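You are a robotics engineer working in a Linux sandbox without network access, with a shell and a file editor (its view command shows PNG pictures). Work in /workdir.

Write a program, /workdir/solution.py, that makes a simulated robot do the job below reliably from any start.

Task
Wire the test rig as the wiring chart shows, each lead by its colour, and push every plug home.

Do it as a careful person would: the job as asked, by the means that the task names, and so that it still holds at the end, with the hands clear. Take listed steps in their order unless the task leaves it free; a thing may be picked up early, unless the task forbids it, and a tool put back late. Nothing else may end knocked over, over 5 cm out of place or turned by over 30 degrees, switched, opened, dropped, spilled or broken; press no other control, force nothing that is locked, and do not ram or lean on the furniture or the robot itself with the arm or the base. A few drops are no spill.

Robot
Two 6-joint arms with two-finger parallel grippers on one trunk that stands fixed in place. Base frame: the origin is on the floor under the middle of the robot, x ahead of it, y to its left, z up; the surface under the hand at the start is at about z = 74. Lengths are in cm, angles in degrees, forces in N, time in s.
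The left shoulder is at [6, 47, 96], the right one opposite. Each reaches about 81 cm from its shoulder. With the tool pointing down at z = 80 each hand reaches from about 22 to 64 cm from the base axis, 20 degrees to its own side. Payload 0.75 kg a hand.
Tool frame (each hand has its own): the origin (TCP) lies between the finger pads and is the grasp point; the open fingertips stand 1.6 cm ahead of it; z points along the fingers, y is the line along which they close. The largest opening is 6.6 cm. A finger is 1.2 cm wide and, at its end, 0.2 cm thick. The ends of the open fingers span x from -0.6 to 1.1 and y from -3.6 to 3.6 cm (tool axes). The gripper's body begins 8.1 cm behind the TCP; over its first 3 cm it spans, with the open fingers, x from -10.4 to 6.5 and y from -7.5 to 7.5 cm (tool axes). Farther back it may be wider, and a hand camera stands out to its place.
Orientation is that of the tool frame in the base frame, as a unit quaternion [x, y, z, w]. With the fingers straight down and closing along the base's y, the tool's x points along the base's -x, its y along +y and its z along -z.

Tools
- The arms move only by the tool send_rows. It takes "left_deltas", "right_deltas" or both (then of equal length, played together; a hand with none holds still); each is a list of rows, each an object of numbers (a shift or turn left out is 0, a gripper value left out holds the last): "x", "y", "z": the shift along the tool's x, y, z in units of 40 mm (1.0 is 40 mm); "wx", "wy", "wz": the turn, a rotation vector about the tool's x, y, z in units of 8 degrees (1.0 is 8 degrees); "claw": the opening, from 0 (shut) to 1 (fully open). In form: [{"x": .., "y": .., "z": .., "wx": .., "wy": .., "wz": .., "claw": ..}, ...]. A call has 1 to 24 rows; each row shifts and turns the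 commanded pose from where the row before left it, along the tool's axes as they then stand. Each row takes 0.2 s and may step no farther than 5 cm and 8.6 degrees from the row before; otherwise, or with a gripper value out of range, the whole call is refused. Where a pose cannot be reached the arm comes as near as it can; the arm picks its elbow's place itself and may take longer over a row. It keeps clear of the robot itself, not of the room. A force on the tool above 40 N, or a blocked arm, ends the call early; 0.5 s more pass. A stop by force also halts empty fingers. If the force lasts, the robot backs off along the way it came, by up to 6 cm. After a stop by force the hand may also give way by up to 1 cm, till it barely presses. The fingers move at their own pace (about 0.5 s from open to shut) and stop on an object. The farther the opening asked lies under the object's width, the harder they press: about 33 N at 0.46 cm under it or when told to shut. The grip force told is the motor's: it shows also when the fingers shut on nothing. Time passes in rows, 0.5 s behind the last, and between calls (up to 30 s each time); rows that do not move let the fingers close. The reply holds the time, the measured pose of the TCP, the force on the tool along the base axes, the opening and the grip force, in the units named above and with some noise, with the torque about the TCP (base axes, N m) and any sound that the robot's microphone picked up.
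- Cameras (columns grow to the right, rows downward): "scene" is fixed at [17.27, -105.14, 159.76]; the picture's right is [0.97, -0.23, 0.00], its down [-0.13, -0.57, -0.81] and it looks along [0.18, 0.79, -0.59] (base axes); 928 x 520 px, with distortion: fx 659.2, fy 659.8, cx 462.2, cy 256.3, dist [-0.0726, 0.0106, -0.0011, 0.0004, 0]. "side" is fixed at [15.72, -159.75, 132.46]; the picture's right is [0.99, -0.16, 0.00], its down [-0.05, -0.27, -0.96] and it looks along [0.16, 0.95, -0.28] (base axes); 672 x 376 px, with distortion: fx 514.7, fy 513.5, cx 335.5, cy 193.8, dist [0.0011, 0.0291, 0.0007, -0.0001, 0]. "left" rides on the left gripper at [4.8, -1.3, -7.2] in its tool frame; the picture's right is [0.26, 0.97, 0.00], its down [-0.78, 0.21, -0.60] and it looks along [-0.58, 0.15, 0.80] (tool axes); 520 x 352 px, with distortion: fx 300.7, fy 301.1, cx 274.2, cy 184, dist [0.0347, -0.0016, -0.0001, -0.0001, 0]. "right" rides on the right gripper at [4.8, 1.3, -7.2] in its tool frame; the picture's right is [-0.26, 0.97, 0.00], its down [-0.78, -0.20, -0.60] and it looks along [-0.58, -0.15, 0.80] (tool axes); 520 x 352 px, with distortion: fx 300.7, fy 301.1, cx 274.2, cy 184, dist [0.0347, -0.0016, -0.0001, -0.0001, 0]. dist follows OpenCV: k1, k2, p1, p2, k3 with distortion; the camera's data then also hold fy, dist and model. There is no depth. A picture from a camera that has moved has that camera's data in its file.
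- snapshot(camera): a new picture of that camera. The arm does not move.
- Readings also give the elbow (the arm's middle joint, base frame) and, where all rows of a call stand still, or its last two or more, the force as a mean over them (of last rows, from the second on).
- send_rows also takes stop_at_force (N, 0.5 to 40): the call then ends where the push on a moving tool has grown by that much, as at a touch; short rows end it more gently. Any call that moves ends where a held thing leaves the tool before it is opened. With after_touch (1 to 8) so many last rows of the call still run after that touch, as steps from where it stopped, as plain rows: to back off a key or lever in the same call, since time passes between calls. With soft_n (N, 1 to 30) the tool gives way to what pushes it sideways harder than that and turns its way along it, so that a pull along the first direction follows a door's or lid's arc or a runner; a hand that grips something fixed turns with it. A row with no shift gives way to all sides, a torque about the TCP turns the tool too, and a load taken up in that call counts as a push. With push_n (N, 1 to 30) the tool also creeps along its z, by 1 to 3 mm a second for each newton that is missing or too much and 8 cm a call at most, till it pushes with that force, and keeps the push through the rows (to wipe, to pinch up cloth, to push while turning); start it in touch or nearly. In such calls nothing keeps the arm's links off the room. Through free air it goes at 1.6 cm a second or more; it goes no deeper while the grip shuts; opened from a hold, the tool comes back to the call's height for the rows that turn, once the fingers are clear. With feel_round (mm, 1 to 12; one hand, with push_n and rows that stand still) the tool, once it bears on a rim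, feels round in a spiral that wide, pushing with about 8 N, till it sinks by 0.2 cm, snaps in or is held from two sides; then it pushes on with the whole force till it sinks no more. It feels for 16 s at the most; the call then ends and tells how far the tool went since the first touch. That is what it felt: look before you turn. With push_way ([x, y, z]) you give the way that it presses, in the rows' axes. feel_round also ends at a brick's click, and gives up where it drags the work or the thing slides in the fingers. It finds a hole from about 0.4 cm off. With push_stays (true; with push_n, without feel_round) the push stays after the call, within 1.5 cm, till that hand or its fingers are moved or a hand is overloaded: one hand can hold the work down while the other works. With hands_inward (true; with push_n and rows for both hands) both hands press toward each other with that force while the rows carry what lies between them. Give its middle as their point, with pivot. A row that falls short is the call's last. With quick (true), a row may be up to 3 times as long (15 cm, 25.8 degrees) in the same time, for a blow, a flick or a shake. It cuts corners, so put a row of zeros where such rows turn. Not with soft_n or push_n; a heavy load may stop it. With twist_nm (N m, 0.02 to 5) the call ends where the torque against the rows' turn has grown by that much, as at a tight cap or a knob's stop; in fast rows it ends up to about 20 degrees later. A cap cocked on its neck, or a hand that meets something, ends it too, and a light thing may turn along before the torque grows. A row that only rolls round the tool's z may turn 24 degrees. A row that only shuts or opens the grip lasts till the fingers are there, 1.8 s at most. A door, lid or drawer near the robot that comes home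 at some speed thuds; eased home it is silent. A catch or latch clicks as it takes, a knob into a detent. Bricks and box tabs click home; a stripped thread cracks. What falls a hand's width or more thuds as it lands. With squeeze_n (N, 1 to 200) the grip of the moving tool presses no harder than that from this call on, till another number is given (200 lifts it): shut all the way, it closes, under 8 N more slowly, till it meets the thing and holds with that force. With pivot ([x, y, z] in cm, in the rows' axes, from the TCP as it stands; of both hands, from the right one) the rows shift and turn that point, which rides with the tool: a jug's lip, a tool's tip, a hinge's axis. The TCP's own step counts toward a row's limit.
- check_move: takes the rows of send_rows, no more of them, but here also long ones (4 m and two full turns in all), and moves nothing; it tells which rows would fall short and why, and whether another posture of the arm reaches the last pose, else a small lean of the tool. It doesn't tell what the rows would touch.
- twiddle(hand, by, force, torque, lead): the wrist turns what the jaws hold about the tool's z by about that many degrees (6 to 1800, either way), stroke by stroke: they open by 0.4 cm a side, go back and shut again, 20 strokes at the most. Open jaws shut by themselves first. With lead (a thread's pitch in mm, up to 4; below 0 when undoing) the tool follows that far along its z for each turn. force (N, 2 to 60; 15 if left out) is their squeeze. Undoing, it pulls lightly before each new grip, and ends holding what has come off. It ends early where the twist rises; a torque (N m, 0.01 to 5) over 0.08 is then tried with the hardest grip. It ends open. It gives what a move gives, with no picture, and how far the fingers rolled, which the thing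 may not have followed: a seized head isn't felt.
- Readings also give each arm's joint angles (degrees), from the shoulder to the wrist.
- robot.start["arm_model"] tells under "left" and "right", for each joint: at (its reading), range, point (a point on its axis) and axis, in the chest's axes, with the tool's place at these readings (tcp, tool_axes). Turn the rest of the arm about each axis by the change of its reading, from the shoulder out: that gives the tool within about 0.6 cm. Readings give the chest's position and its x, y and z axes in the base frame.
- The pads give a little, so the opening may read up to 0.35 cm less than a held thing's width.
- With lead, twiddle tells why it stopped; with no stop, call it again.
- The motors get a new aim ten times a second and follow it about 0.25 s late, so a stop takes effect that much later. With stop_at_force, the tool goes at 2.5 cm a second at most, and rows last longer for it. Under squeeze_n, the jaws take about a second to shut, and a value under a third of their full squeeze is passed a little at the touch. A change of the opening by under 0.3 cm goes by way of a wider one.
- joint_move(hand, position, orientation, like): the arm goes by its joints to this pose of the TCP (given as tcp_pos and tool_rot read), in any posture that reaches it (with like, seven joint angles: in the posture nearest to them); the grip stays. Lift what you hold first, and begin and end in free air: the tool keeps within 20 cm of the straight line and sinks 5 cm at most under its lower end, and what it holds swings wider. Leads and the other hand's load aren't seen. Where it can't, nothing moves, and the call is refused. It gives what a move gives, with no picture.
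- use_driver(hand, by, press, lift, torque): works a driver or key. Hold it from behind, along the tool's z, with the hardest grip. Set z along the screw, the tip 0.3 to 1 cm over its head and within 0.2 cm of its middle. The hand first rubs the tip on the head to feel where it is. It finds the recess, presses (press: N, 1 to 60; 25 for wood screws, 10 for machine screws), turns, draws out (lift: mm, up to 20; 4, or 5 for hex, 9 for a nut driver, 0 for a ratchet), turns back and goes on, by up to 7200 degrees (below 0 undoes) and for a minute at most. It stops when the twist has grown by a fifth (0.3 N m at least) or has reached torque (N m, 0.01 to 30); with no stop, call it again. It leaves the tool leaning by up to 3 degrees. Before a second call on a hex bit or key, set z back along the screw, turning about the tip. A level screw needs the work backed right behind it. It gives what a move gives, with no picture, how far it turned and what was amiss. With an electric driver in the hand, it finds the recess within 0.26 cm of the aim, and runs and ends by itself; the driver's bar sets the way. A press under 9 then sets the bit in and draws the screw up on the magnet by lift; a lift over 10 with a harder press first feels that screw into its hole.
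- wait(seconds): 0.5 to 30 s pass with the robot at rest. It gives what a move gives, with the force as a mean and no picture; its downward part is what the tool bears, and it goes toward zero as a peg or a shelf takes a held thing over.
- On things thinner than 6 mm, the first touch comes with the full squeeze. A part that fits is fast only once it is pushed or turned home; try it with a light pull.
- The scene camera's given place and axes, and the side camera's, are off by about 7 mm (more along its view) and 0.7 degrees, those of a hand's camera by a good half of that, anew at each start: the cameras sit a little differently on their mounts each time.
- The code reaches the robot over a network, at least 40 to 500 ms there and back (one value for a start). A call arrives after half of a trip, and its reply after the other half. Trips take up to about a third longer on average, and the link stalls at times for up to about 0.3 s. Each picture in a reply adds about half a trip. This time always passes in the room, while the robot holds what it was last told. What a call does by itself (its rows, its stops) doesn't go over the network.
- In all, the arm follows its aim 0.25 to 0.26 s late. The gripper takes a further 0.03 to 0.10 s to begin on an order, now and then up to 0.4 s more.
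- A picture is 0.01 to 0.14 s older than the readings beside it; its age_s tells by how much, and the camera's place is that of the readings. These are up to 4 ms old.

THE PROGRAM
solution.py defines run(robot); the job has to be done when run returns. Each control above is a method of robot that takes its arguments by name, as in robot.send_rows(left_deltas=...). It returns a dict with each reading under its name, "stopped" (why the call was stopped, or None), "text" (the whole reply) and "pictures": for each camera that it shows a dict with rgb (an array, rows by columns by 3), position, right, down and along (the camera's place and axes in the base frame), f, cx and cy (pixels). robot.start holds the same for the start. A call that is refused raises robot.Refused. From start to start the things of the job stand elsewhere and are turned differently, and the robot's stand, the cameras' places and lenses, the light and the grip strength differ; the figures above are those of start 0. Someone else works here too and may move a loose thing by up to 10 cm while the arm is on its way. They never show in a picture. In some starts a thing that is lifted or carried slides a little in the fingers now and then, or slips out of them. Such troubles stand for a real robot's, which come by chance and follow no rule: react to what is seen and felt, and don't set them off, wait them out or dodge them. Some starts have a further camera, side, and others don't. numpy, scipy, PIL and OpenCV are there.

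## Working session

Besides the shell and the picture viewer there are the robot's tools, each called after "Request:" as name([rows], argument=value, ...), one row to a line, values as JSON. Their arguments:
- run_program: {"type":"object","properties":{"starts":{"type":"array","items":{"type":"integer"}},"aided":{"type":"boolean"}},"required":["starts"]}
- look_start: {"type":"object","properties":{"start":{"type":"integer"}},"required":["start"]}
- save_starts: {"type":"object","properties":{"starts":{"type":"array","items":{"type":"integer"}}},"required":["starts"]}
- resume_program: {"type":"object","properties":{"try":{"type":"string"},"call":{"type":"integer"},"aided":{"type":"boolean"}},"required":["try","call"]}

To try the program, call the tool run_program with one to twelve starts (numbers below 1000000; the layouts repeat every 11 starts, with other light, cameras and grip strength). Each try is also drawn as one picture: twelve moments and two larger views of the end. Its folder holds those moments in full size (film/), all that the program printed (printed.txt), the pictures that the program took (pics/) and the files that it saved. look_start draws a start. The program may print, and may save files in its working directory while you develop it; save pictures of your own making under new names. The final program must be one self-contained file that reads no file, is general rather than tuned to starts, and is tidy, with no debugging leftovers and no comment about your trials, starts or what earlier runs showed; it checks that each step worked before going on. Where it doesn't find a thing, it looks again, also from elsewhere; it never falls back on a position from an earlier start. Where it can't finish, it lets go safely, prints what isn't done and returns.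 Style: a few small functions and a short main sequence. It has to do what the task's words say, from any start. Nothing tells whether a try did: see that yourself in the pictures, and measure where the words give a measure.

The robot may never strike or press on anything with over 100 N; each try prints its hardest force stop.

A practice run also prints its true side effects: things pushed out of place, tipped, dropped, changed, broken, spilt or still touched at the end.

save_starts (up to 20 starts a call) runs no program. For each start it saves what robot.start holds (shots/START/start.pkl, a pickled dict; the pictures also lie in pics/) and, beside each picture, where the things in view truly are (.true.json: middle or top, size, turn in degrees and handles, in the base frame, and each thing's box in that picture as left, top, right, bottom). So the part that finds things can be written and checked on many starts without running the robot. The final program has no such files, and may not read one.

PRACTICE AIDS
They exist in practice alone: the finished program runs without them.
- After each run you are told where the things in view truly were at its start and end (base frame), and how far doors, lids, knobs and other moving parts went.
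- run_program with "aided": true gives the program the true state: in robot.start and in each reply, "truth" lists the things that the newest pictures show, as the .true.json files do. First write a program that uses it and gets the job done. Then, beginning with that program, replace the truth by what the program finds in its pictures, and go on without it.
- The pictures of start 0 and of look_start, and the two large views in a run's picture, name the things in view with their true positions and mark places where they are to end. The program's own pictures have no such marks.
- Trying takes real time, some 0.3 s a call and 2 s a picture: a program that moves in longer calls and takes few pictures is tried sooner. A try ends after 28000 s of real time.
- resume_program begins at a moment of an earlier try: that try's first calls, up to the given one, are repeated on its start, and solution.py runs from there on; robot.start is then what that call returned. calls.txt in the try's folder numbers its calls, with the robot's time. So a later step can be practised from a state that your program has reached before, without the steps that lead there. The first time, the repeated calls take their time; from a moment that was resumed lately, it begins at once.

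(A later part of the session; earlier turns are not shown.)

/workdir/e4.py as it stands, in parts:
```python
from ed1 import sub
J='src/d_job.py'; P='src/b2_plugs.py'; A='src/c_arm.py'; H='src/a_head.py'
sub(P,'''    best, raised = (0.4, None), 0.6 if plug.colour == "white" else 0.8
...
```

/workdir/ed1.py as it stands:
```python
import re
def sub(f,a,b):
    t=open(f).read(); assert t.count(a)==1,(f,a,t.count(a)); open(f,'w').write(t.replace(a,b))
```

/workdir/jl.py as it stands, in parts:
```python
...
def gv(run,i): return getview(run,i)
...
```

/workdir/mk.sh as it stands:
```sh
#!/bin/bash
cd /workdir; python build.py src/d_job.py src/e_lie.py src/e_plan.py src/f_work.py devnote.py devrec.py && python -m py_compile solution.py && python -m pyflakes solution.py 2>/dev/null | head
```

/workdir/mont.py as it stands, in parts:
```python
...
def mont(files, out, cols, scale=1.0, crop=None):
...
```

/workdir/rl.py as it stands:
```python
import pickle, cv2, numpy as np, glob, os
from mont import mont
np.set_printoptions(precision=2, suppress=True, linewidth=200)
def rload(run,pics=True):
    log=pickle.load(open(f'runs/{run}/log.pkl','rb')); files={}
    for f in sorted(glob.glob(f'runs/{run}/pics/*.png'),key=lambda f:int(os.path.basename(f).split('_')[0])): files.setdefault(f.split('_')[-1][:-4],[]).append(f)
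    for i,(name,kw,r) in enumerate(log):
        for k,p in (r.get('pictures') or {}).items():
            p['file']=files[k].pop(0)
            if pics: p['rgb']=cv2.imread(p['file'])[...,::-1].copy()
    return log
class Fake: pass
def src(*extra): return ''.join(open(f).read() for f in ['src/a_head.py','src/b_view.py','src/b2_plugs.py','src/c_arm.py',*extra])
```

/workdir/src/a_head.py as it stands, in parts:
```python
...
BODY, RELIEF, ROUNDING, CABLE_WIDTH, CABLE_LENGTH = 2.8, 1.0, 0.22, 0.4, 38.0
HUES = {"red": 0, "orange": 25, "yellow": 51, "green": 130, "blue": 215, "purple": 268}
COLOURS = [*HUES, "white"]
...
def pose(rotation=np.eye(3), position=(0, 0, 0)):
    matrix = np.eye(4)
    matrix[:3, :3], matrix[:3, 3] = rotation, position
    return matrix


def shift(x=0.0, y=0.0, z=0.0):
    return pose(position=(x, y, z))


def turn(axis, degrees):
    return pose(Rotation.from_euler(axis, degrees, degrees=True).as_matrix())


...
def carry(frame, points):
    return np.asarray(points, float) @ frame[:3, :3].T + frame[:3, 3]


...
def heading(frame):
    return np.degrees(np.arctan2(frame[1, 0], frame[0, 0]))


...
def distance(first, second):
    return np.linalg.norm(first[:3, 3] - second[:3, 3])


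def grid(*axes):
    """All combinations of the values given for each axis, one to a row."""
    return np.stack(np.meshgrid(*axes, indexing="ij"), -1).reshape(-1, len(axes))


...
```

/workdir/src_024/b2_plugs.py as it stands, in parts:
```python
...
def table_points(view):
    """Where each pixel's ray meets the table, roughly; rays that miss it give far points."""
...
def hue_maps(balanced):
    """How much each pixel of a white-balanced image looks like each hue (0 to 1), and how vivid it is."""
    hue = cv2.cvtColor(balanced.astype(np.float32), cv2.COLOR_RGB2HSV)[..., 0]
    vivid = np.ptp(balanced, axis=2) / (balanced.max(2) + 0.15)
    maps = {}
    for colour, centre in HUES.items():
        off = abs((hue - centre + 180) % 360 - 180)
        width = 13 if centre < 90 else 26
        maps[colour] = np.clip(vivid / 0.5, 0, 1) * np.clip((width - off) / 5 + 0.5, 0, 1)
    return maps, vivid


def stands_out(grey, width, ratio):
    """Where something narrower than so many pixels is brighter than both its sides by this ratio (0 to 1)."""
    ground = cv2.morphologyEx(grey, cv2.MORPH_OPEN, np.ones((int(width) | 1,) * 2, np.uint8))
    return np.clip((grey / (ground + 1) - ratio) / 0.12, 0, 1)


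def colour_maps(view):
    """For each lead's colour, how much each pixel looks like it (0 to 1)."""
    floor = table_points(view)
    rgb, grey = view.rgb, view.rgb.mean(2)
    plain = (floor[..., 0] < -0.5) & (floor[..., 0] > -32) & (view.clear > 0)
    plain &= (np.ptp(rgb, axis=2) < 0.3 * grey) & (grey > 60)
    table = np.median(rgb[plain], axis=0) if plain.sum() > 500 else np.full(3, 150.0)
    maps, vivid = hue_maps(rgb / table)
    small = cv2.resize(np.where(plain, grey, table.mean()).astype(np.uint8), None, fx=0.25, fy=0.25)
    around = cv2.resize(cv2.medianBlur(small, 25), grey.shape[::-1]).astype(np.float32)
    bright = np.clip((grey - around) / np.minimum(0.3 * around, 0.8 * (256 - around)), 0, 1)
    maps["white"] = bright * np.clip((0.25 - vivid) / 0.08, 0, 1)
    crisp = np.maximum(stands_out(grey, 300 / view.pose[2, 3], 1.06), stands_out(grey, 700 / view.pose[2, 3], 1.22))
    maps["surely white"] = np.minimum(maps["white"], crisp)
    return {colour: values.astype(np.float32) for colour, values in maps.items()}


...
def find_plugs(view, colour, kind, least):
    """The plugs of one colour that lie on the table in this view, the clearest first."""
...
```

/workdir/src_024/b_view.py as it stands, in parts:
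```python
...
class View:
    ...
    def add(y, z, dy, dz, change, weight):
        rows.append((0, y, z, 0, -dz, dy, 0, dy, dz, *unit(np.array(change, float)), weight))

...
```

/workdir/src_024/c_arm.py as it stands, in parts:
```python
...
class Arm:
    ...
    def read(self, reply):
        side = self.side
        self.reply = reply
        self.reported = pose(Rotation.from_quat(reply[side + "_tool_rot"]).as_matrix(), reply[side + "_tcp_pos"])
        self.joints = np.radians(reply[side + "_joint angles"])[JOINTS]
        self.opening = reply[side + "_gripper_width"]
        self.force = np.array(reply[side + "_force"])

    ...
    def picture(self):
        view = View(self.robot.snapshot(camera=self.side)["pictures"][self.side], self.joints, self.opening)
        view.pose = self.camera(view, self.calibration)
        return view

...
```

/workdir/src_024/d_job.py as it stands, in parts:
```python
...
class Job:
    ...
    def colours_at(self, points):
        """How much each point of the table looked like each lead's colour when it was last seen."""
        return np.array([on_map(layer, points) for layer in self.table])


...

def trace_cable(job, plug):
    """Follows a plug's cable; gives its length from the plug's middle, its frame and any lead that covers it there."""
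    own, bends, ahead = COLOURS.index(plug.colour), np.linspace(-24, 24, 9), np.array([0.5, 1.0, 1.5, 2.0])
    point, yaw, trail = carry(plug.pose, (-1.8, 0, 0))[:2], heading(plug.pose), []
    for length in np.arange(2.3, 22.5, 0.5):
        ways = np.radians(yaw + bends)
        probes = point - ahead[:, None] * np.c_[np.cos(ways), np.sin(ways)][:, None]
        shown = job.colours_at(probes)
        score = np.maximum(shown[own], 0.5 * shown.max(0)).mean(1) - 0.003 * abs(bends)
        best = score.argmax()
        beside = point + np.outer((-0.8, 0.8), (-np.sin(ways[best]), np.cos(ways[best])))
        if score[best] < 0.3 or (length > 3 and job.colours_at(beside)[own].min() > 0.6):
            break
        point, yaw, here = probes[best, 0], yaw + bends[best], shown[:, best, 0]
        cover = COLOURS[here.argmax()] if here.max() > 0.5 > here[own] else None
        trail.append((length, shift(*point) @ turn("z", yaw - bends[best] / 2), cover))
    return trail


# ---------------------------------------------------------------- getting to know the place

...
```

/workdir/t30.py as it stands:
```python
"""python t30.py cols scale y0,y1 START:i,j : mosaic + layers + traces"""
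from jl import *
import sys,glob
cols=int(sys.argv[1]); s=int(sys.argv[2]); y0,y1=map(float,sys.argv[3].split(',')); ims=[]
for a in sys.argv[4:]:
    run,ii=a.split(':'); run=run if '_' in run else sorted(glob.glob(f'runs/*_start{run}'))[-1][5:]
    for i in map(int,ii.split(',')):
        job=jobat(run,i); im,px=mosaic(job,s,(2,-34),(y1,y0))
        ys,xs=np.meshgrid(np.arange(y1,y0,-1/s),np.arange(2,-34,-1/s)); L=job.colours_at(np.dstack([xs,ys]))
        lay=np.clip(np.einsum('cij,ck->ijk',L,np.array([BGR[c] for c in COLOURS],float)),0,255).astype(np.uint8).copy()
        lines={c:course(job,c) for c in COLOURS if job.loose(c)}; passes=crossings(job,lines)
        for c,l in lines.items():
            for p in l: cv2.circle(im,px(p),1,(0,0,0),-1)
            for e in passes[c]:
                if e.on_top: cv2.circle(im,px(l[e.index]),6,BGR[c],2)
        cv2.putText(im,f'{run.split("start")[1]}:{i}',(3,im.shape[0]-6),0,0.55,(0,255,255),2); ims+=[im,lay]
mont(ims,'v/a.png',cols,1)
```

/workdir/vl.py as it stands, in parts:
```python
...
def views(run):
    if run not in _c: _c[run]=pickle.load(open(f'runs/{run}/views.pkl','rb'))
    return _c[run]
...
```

View /workdir/v/a.png

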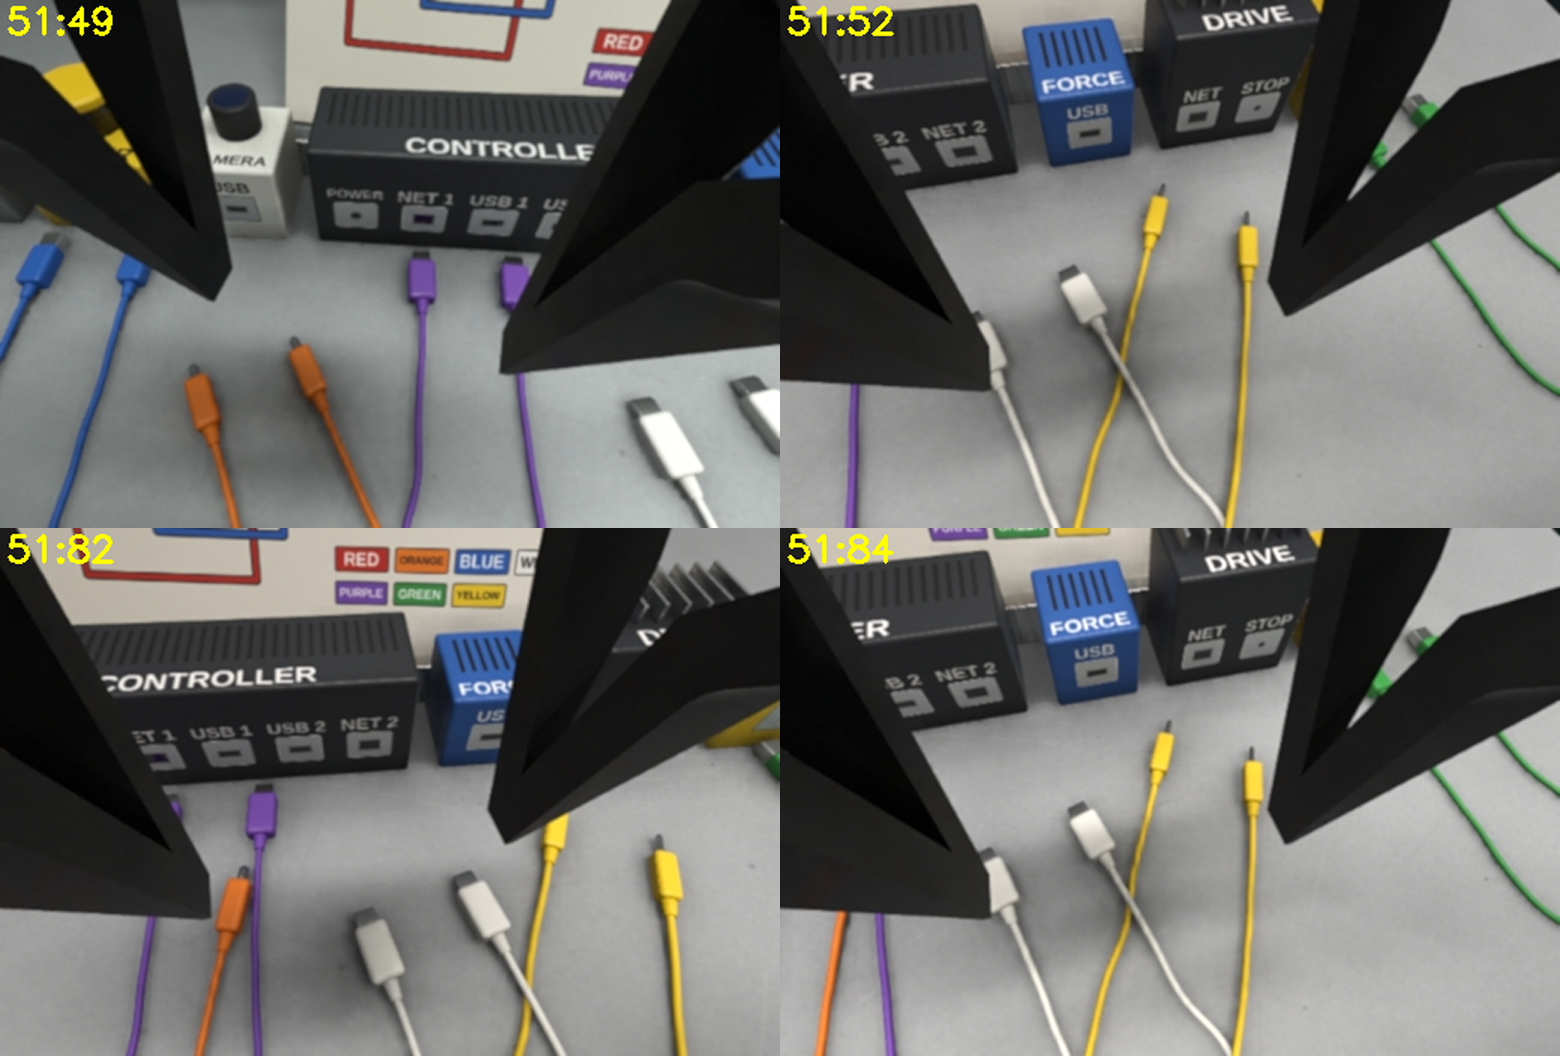

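```bash
cd /workdir && cat vl.py | head -60; cat > t31.py <<'EOF'
from jl import *
import sys
for run in sys.argv[1:]:
    V=views(run); ks=sorted(V)[:22]
    hs=[]
    for k in ks:
        try: v=gv(run,k)
        except Exception as e: continue
        floor=table_points(v); rgb,grey=v.rgb,v.rgb.mean(2)
        on=(floor[...,0]<-2)&(floor[...,0]>-32)&(v.clear>0)
        plain=on&(np.ptp(rgb,axis=2)<0.3*grey)&(grey>60)
        if plain.sum()<500: continue
        table=np.median(rgb[plain],axis=0); b=rgb/table
        hue=cv2.cvtColor(b.astype(np.float32),cv2.COLOR_RGB2HSV)[...,0]; vivid=np.ptp(b,axis=2)/(b.max(2)+0.15)
        m=on&(vivid>0.4)&(hue<100)
        hs.append(hue[m])
    h=np.concatenate(hs); print(run,table.round(),np.histogram(h,np.arange(0,100,4))[0]*1000//len(h))
EOF
python t31.py $(ls runs | grep -E "^02[34]")
```

```text
from rl import *
def note(*a,**k): pass
exec(src())
KIND=dict(orange='dc',red='dc',blue='net',white='usb',purple='usb',green='net',yellow='jack')
_c={}
def views(run):
    if run not in _c: _c[run]=pickle.load(open(f'runs/{run}/views.pkl','rb'))
    return _c[run]
import functools
@functools.lru_cache(4)
def logof(run): return rload(run,False)
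def hull(kind): return np.r_[body_corners(kind), [(-BODY / 2 - RELIEF, y, z) for y in (-0.3, 0.3) for z in (-0.3, 0.3)]]
def getview(run,i,hide=True):
    V=views(run); i=max(k for k in V if k<=i); d=V[i]
    pic=dict(d['lens']); pic['rgb']=cv2.imread(d['file'] or logof(run)[i][2]['pictures'][d['side']]['file'])[...,::-1].copy()
    v=View(pic,d['joints'],d['opening']); v.pose=d['pose']; v.index=i; v.tic=d['tic']; v.side=d['side']
    w=v.without(d['tic'],finger_solids(v.opening)); v.maps=w.maps=colour_maps(w)
    v.done=w.done=[s for s in SOCKETS if s.name in d['done']]
    if not hide: return v
    return w.without(np.linalg.inv(v.pose),[carry(seated(s),hull(s.kind)) for s in w.done])
def draw(v,plugs=(),lines=(),text='',z=1):
    im=cv2.resize(v.picture['rgb'][...,::-1],None,fx=z,fy=z,interpolation=cv2.INTER_CUBIC); tx=[]
    for p in plugs:
        f=np.linalg.solve(v.pose,p.pose); px=(v.pixels(f,plug_outline(f,p.kind).points)+.5)*z
        for x,y in px: cv2.circle(im,(int(x),int(y)),1 if z>1 else 0,(0,255,0) if p.colour!='green' else (255,0,255),-1)
        tx.append((px.mean(0),'%.2f'%p.quality))
    for L in lines:
        for x,y in (v.project(L)+.5)*z: cv2.circle(im,(int(x),int(y)),2,(255,255,0),-1)
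    im=im[::-1,::-1].copy(); H,W=im.shape[:2]
    for (x,y),t in tx: cv2.putText(im,t,(int(W-x+12),int(H-y-14)),0,.45,(0,255,255),1)
    cv2.putText(im,f'{v.index} {text}',(5,18),0,.6,(0,255,255),2); return im
023_start33 [ 90.  97. 101.] [532   3   0   0   6 141 188   0   0   0   0 105  20   0   0   0   0   0   0   0   0   0   0   0]
023_start34 [146. 141. 139.] [442   5   0   2  16 141 221  17   0   0   1  70  41  25  13   0   0   0   0   0   0   0   0   0]
023_start35 [140. 137. 135.] [522  11   0   0   5 177  91   0   0   0   0 155  33   0   0   0   0   0   0   0   0   0   0   0]
023_start36 [154. 151. 142.] [164  38   0   0   2 156 347   6   1   0   0  75  62  56  48  30   1   1   0   0   0   0   0   0]
023_start37 [119. 121. 116.] [271   9   0   1   9 334 181   0   0   0   0  93  83  14   0   0   0   0   0   0   0   0   0   0]
023_start38 [125. 128. 126.] [180   1   0   3  10 178  76   0   0   0   0 415 131   1   0   0   0   0   0   0   0   0   0   0]
023_start39 [144. 133. 133.] [207   0   0   0   9 198 103   0   0   0   3 322 132  16   0   0   0   0   0   0   0   0   0   0]
023_start40 [173. 164. 160.] [164   3   0   0   4 104 124   0   0   0   8 369 172  34  12   0   0   0   0   0   0   0   0   0]
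023_start41 [147. 142. 133.] [310  33   0   0   6 213 234   1   0   0   2  86  94  16   0   0   0   0   0   0   0   0   0   0]
023_start42 [106. 105. 102.] [408  22   0   0   9 196 202   4   0   0   0  53  60  29  11   0   0   0   0   0   0   0   0   0]
023_start43 [149. 149. 149.] [206   2   0   1   3 112 133   0   0   0   4 374 112  40   7   0   0   0   0   0   0   0   0   0]
024_start44 [219. 223. 221.] [284  19   0   0   5  94 240  36   7   0   1  64  73  71  99   0   0   0   0   0   0   0   0   0]
024_start45 [143. 150. 160.] [198   0   0   2   8 191  56   0   0   0   1 521  20   0   0   0   0   0   0   0   0   0   0   0]
024_start46 [193. 192. 183.] [466  10   0   0   6 108 186   0   0   0   1  64 103  43   6   0   0   0   0   0   0   0   0   0]
024_start47 [160. 155. 145.] [155  12   0   0   3 131  91   0   0   0   2 406 180   6   1   1   0   0   0   0   0   0   0   0]
024_start48 [138. 133. 130.] [288   5   0   1  11 262 262   1   3   0   0  40  36  27  24  32   0   0   0   0   0   0   0   0]
024_start49 [236. 223. 206.] [179  89   0   0  14  88 259  61   1   0   4  75  72  46  35  29  41   0   0   0   0   0   0   0]
024_start50 [113. 111. 111.] [537   1   0   0  10 139 103   1   0   0   0 107  57  21  14   2   0   0   0   0   0   0   0   0]
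024_start51 [141. 146. 144.] [149   0   0   0  12 444 114   0   0   0   1 217  56   1   0   0   0   0   0   0   0   0   0   0]
024_start52 [230. 216. 203.] [240  25   0   0   0  92 297  23   6   0   6  53  72  54  41  36  44   2   0   0   0   0   0   0]
024_start53 [119. 132. 146.] [443   0   0   0  15 189 216   3   0   0   0  39  56  29   3   0   0   0   0   0   0   0   0   0]
024_start54 [171. 179. 180.] [313   2   1   2  14 203 285   0   0   0   3  79  77  16   0   0   0   0   0   0   0   0   0   0]
```

```bash
cd /workdir && grep -n "HUES" src/*.py | grep -v "^src/a_head" ; cat > e1.py <<'EOF'
from ed1 import sub
sub('src/a_head.py','''HUES = {"red": 0, "orange": 25, "yellow": 51, "green": 130, "blue": 215, "purple": 268}''',
'''# The middle and half the width of each lead's range of hues.
HUES = {"red": (0, 13), "orange": (25, 13), "yellow": (58, 20), "green": (130, 26), "blue": (215, 26), "purple": (268, 26)}''')
sub('src/b2_plugs.py','''    for colour, centre in HUES.items():
        off = abs((hue - centre + 180) % 360 - 180)
        width = 13 if centre < 90 else 26
''','''    for colour, (centre, width) in HUES.items():
        off = abs((hue - centre + 180) % 360 - 180)
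''')
sub('src/b2_plugs.py','''def colour_maps(view):''','''def brighter(grey, ground, width):
    """How much brighter each pixel is than the ground within so many pixels usually is (0 to 1)."""
    small = cv2.resize(ground.astype(np.uint8), None, fx=0.25, fy=0.25)
    around = cv2.resize(cv2.medianBlur(small, int(width / 4) | 1), grey.shape[::-1]).astype(np.float32)
    return np.clip((grey - around) / np.minimum(0.3 * around, 0.8 * (256 - around)), 0, 1)


def colour_maps(view):''')
sub('src/b2_plugs.py','''    small = cv2.resize(np.where(plain, grey, table.mean()).astype(np.uint8), None, fx=0.25, fy=0.25)
    around = cv2.resize(cv2.medianBlur(small, 25), grey.shape[::-1]).astype(np.float32)
    bright = np.clip((grey - around) / np.minimum(0.3 * around, 0.8 * (256 - around)), 0, 1)
    maps["white"] = bright * np.clip((0.25 - vivid) / 0.08, 0, 1)
    crisp = np.maximum(stands_out(grey, 300 / view.pose[2, 3], 1.06), stands_out(grey, 700 / view.pose[2, 3], 1.22))
    maps["surely white"] = np.minimum(maps["white"], crisp)
''','''    ground, pale, scale = np.where(plain, grey, table.mean()), np.clip((0.25 - vivid) / 0.08, 0, 1), 300 / view.pose[2, 3]
    maps["white"] = pale * brighter(grey, ground, 100)
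    crisp = np.maximum(stands_out(grey, scale, 1.06), stands_out(grey, 2.3 * scale, 1.22))
    maps["surely white"] = np.minimum(np.maximum(maps["white"], pale * brighter(grey, ground, 2.2 * scale)), crisp)
''')
s=open('src/d_job.py').read()
a=s.index('def trace_cable'); b=s.index('# ---------------------------------------------------------------- getting to know')
s=s[:a]+'''def follow(job, plug):
    """The smooth path behind a plug that shows most of its colour, also past gaps: x, y and heading every half cm."""
    own, bends = COLOURS.index(plug.colour), np.linspace(-24, 24, 9)
    paths, scores = np.array([[(*carry(plug.pose, (-1.8, 0, 0))[:2], heading(plug.pose))]]), np.zeros(1)
    best = 0, paths[0]
    for _ in range(41):
        paths, turns = paths.repeat(len(bends), 0), np.tile(bends, len(paths))
        ways = np.radians(paths[:, -1, 2] + turns)
        ends = paths[:, -1] + np.c_[-0.5 * np.cos(ways), -0.5 * np.sin(ways), turns]
        shown = job.colours_at(ends)
        scores = scores.repeat(len(bends)) + np.maximum(shown[own], 0.25 * shown.max(0)) - 0.28 - (turns / 30) ** 2
        order = np.argsort(-scores)
        unlike = np.unique((ends[order] // (0.2, 0.2, 9)) @ (1e6, 1e3, 1), return_index=True)[1]
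        kept = order[np.sort(unlike)[:80]]
        paths, scores = np.concatenate([paths[kept], ends[kept, None]], 1), scores[kept]
        best = max(best, (scores[0], paths[0]), key=lambda each: each[0])
    return best[1]


def trace_cable(job, plug):
    """A plug's cable, as the length from the plug's middle, its frame and any lead that covers it there."""
    own, path, trail = COLOURS.index(plug.colour), follow(job, plug), []
    for count, (x, y, _) in enumerate(path[1:], 1):
        frame = shift(x, y) @ turn("z", path[count:count + 2, 2].mean())
        here, *beside = job.colours_at(carry(frame, grid([0], (0, -0.8, 0.8), [0]))).T
        if count > 3 and min(side[own] for side in beside) > 0.6:
            break
        trail.append((1.8 + count / 2, frame, COLOURS[here.argmax()] if here.max() > 0.5 > here[own] else None))
    return trail


'''+s[b:]
open('src/d_job.py','w').write(s)
EOF
python e1.py; python t30.py 4 7 -40,20 51:52,84 52:50,55
```

```text
src/b2_plugs.py:18:    for colour, centre in HUES.items():
src/b2_plugs.py:153:        others = np.max([view.maps[other] for other in HUES if other != colour], axis=0)
src/d_job.py:129:    return np.array([sample(view.maps[colour], pixels) for colour in (*HUES, "surely white")])
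src/d_job.py:321:        shown[:len(HUES)] &= (colours_in(view, points)[:len(HUES)] > 0.3) | ~view.sees(view.project(points))
```

View /workdir/v/a.png

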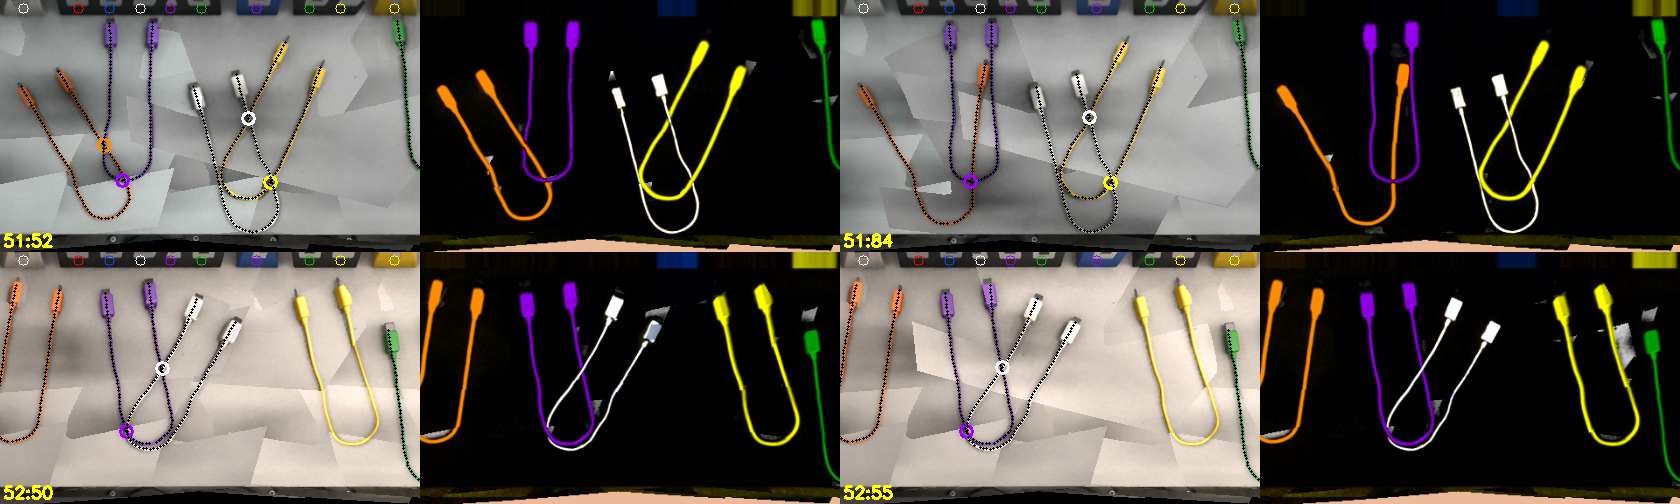

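```bash
cd /workdir && cat > t32.py <<'EOF'
from jl import *
import sys,glob
ims=[]
for a in sys.argv[2:]:
    run,ii=a.split(':'); run=run if '_' in run else sorted(glob.glob(f'runs/*_start{run}'))[-1][5:]
    for i in map(int,ii.split(',')):
        v=gv(run,i); im=v.picture['rgb'][::-1,::-1,::-1].copy()
        m=np.dstack([v.maps['white'],v.maps['surely white'],v.maps['surely white']])*255*(0.3+0.7*v.clear[...,None])
        cv2.putText(im,f'{run.split("start")[1]}:{v.index}',(3,16),0,0.55,(0,255,255),2)
        ims+=[im,m[::-1,::-1].astype(np.uint8).copy()]
mont(ims,'v/a.png',int(sys.argv[1]),0.8)
EOF
python t32.py 4 52:55,50,47,44 51:52,46 49:40,44
```

```text
(no output)
```

View /workdir/v/a.png

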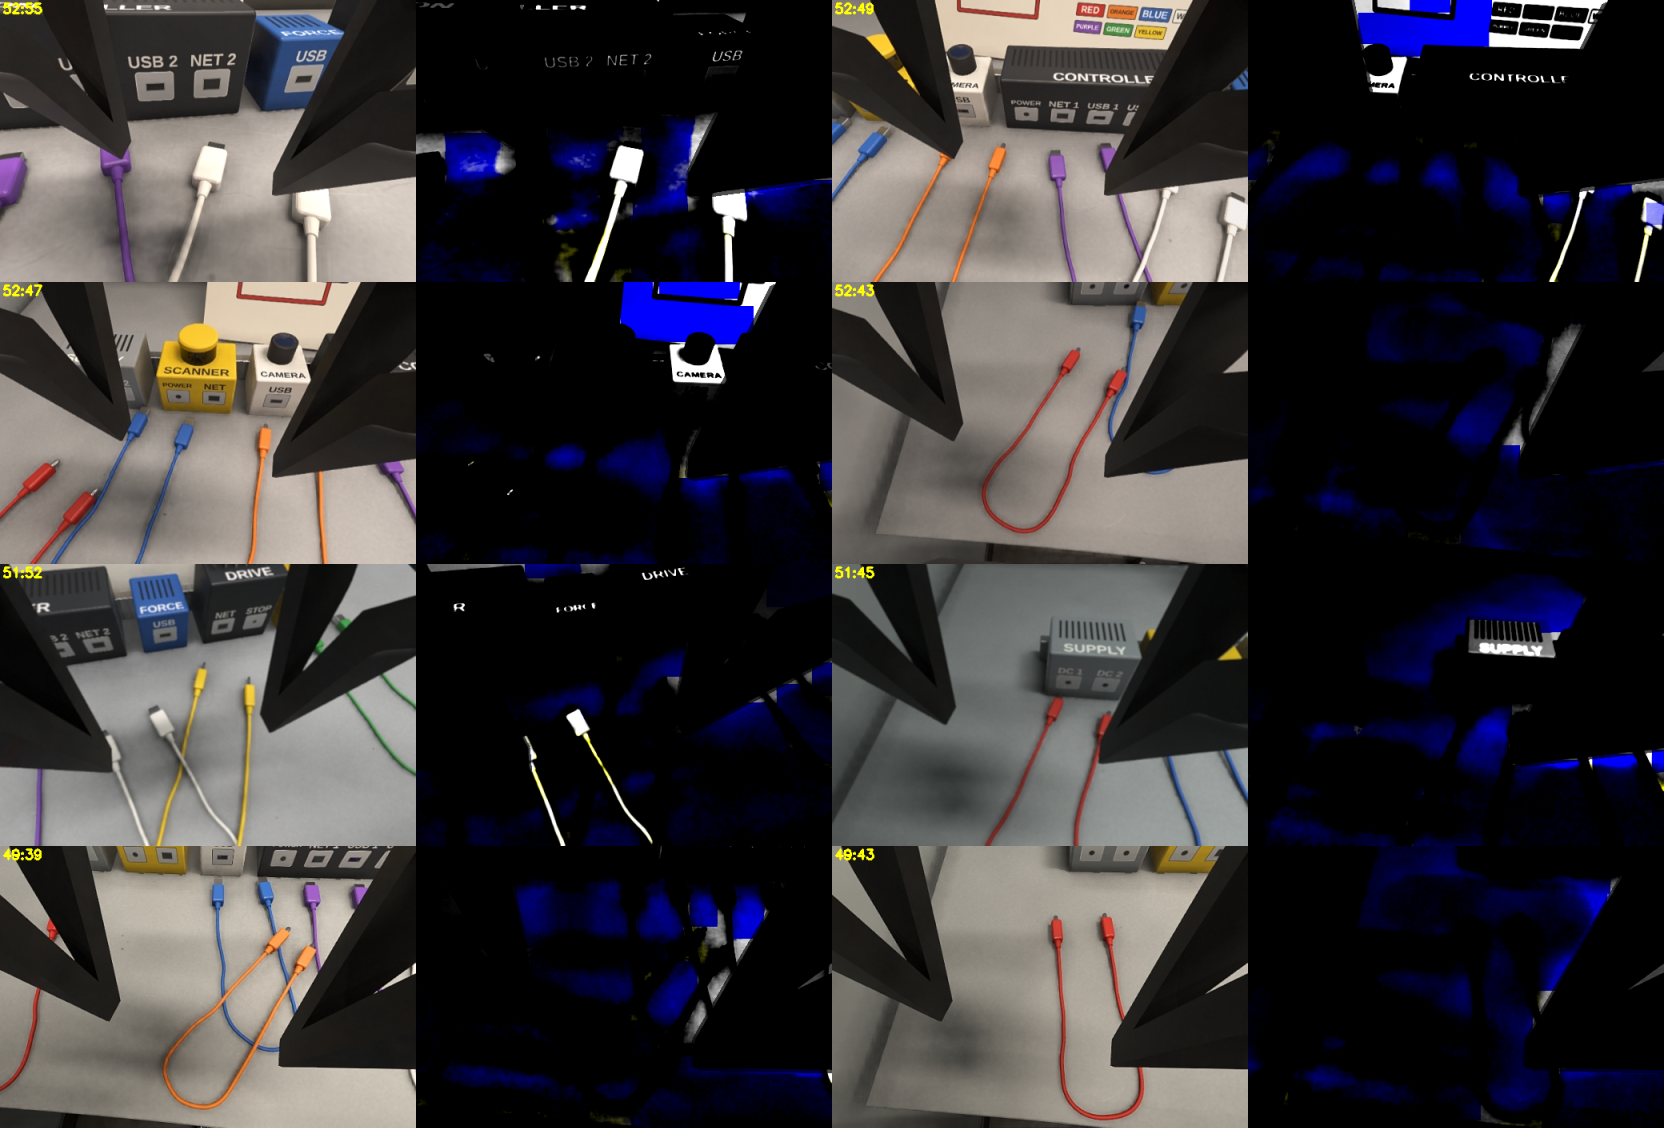

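```bash
cd /workdir && cat > e1.py <<'EOF'
from ed1 import sub
sub('src/b2_plugs.py','''    ground, pale, scale = np.where(plain, grey, table.mean()), np.clip((0.25 - vivid) / 0.08, 0, 1), 300 / view.pose[2, 3]
''','''    total, share = cv2.blur(np.dstack([grey * plain, plain]), (61, 61)).transpose(2, 0, 1)
    ground = np.where(plain, grey, np.maximum(total / (share + 1e-3), table.mean()))
    pale, scale = np.clip((0.25 - vivid) / 0.08, 0, 1), 300 / view.pose[2, 3]
''')
EOF
cp src/b2_plugs.py /tmp/b2_old.py; python e1.py; python t32.py 4 52:55,50,47,44 51:52,46 49:40,44
```

```text
(no output)
```

View /workdir/v/a.png

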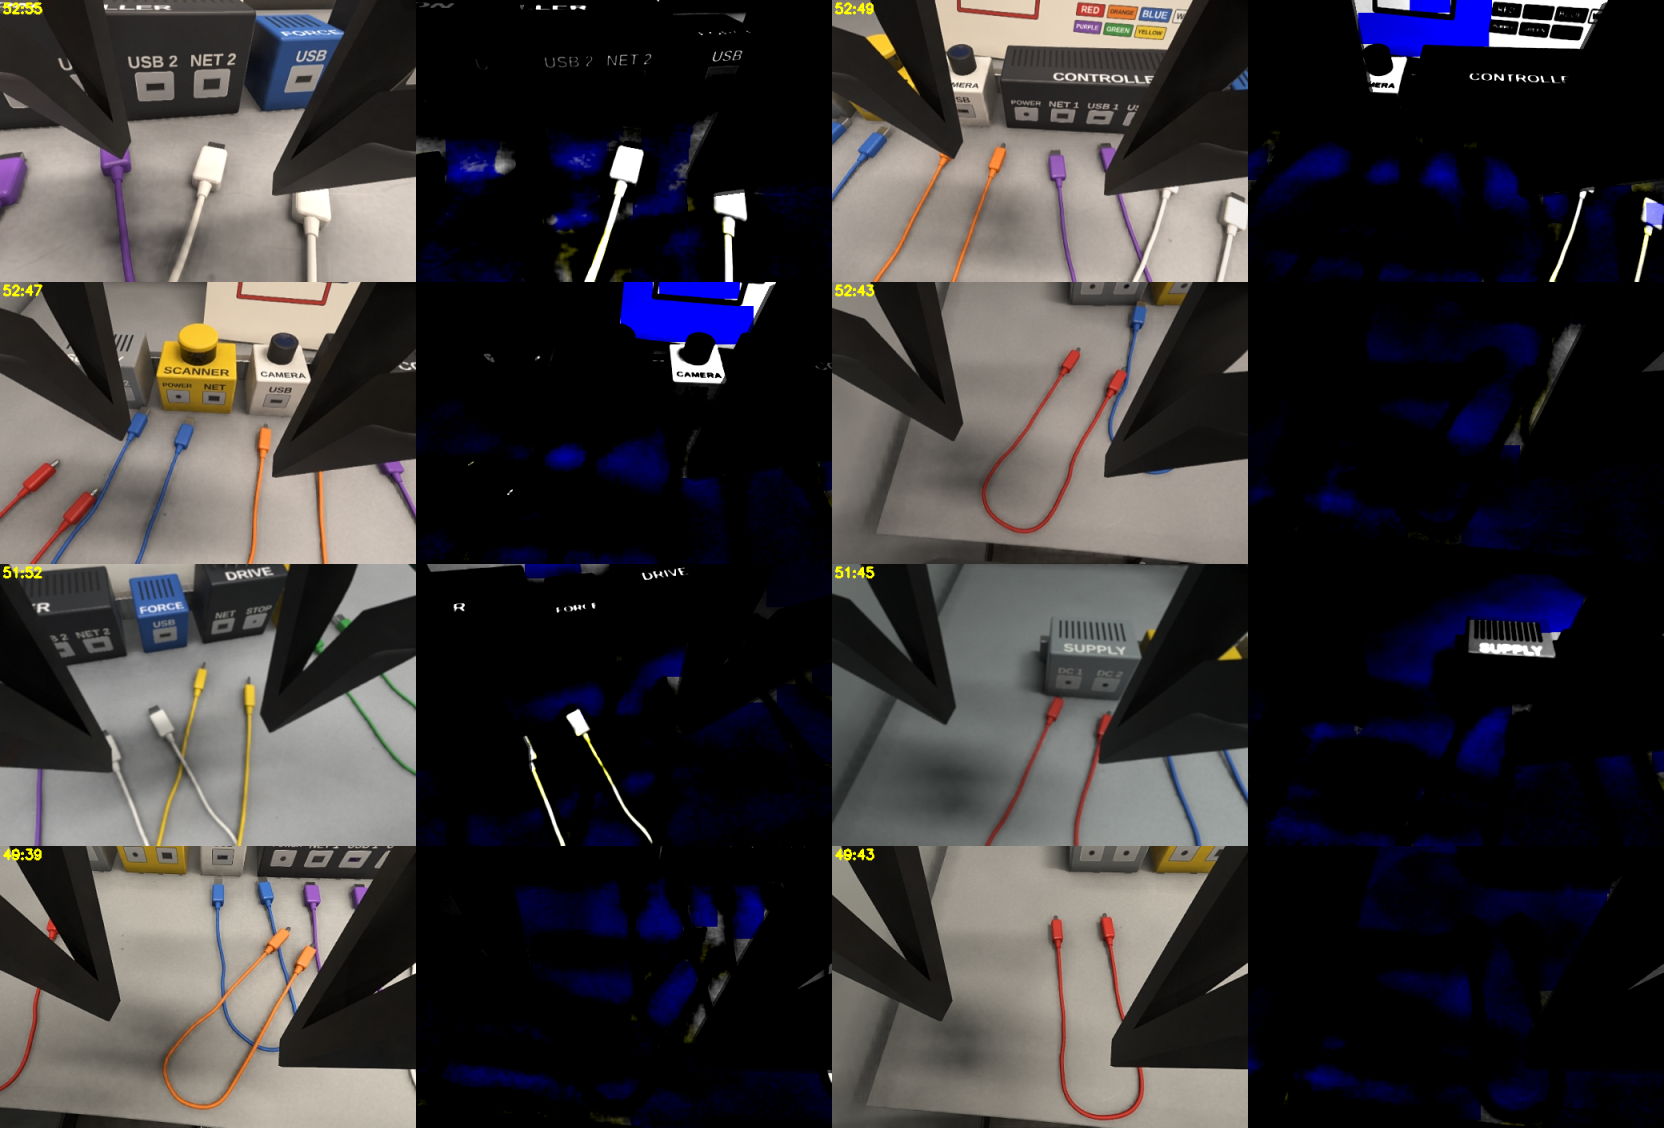

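```bash
cd /workdir && cat > t33.py <<'EOF'
from jl import *
import sys
tot=Counter()
for run in sys.argv[1:]:
    V=views(run); seen=set()
    for k in sorted(V):
        for c,kind,p,q,j in V[k]['plugs']:
            if c=='white' and (j,round(q,3)) not in seen:
                seen.add((j,round(q,3)))
                if len(seen)>9: continue
                v=gv(run,j); f=find_plugs(v,'white','usb',0.2)
                m=[x for x in f if distance(x.pose,p)<2.2]
                qq=m[0].quality if m else 0
                tot['n']+=1; tot['old']+=q; tot['new']+=qq
                if abs(qq-q)>0.12: print(run,j,p[:2,3].round(1),'%.2f -> %.2f'%(q,qq))
print(tot)
EOF
timeout 550 python t33.py $(ls runs | grep -E "^024"); python t30.py 4 7 -20,40 54:53,84,115,155,172,206
```

```text
Counter({'n': 99, 'new': np.float64(76.4554802713923), 'old': np.float64(76.35358138372366)})
```

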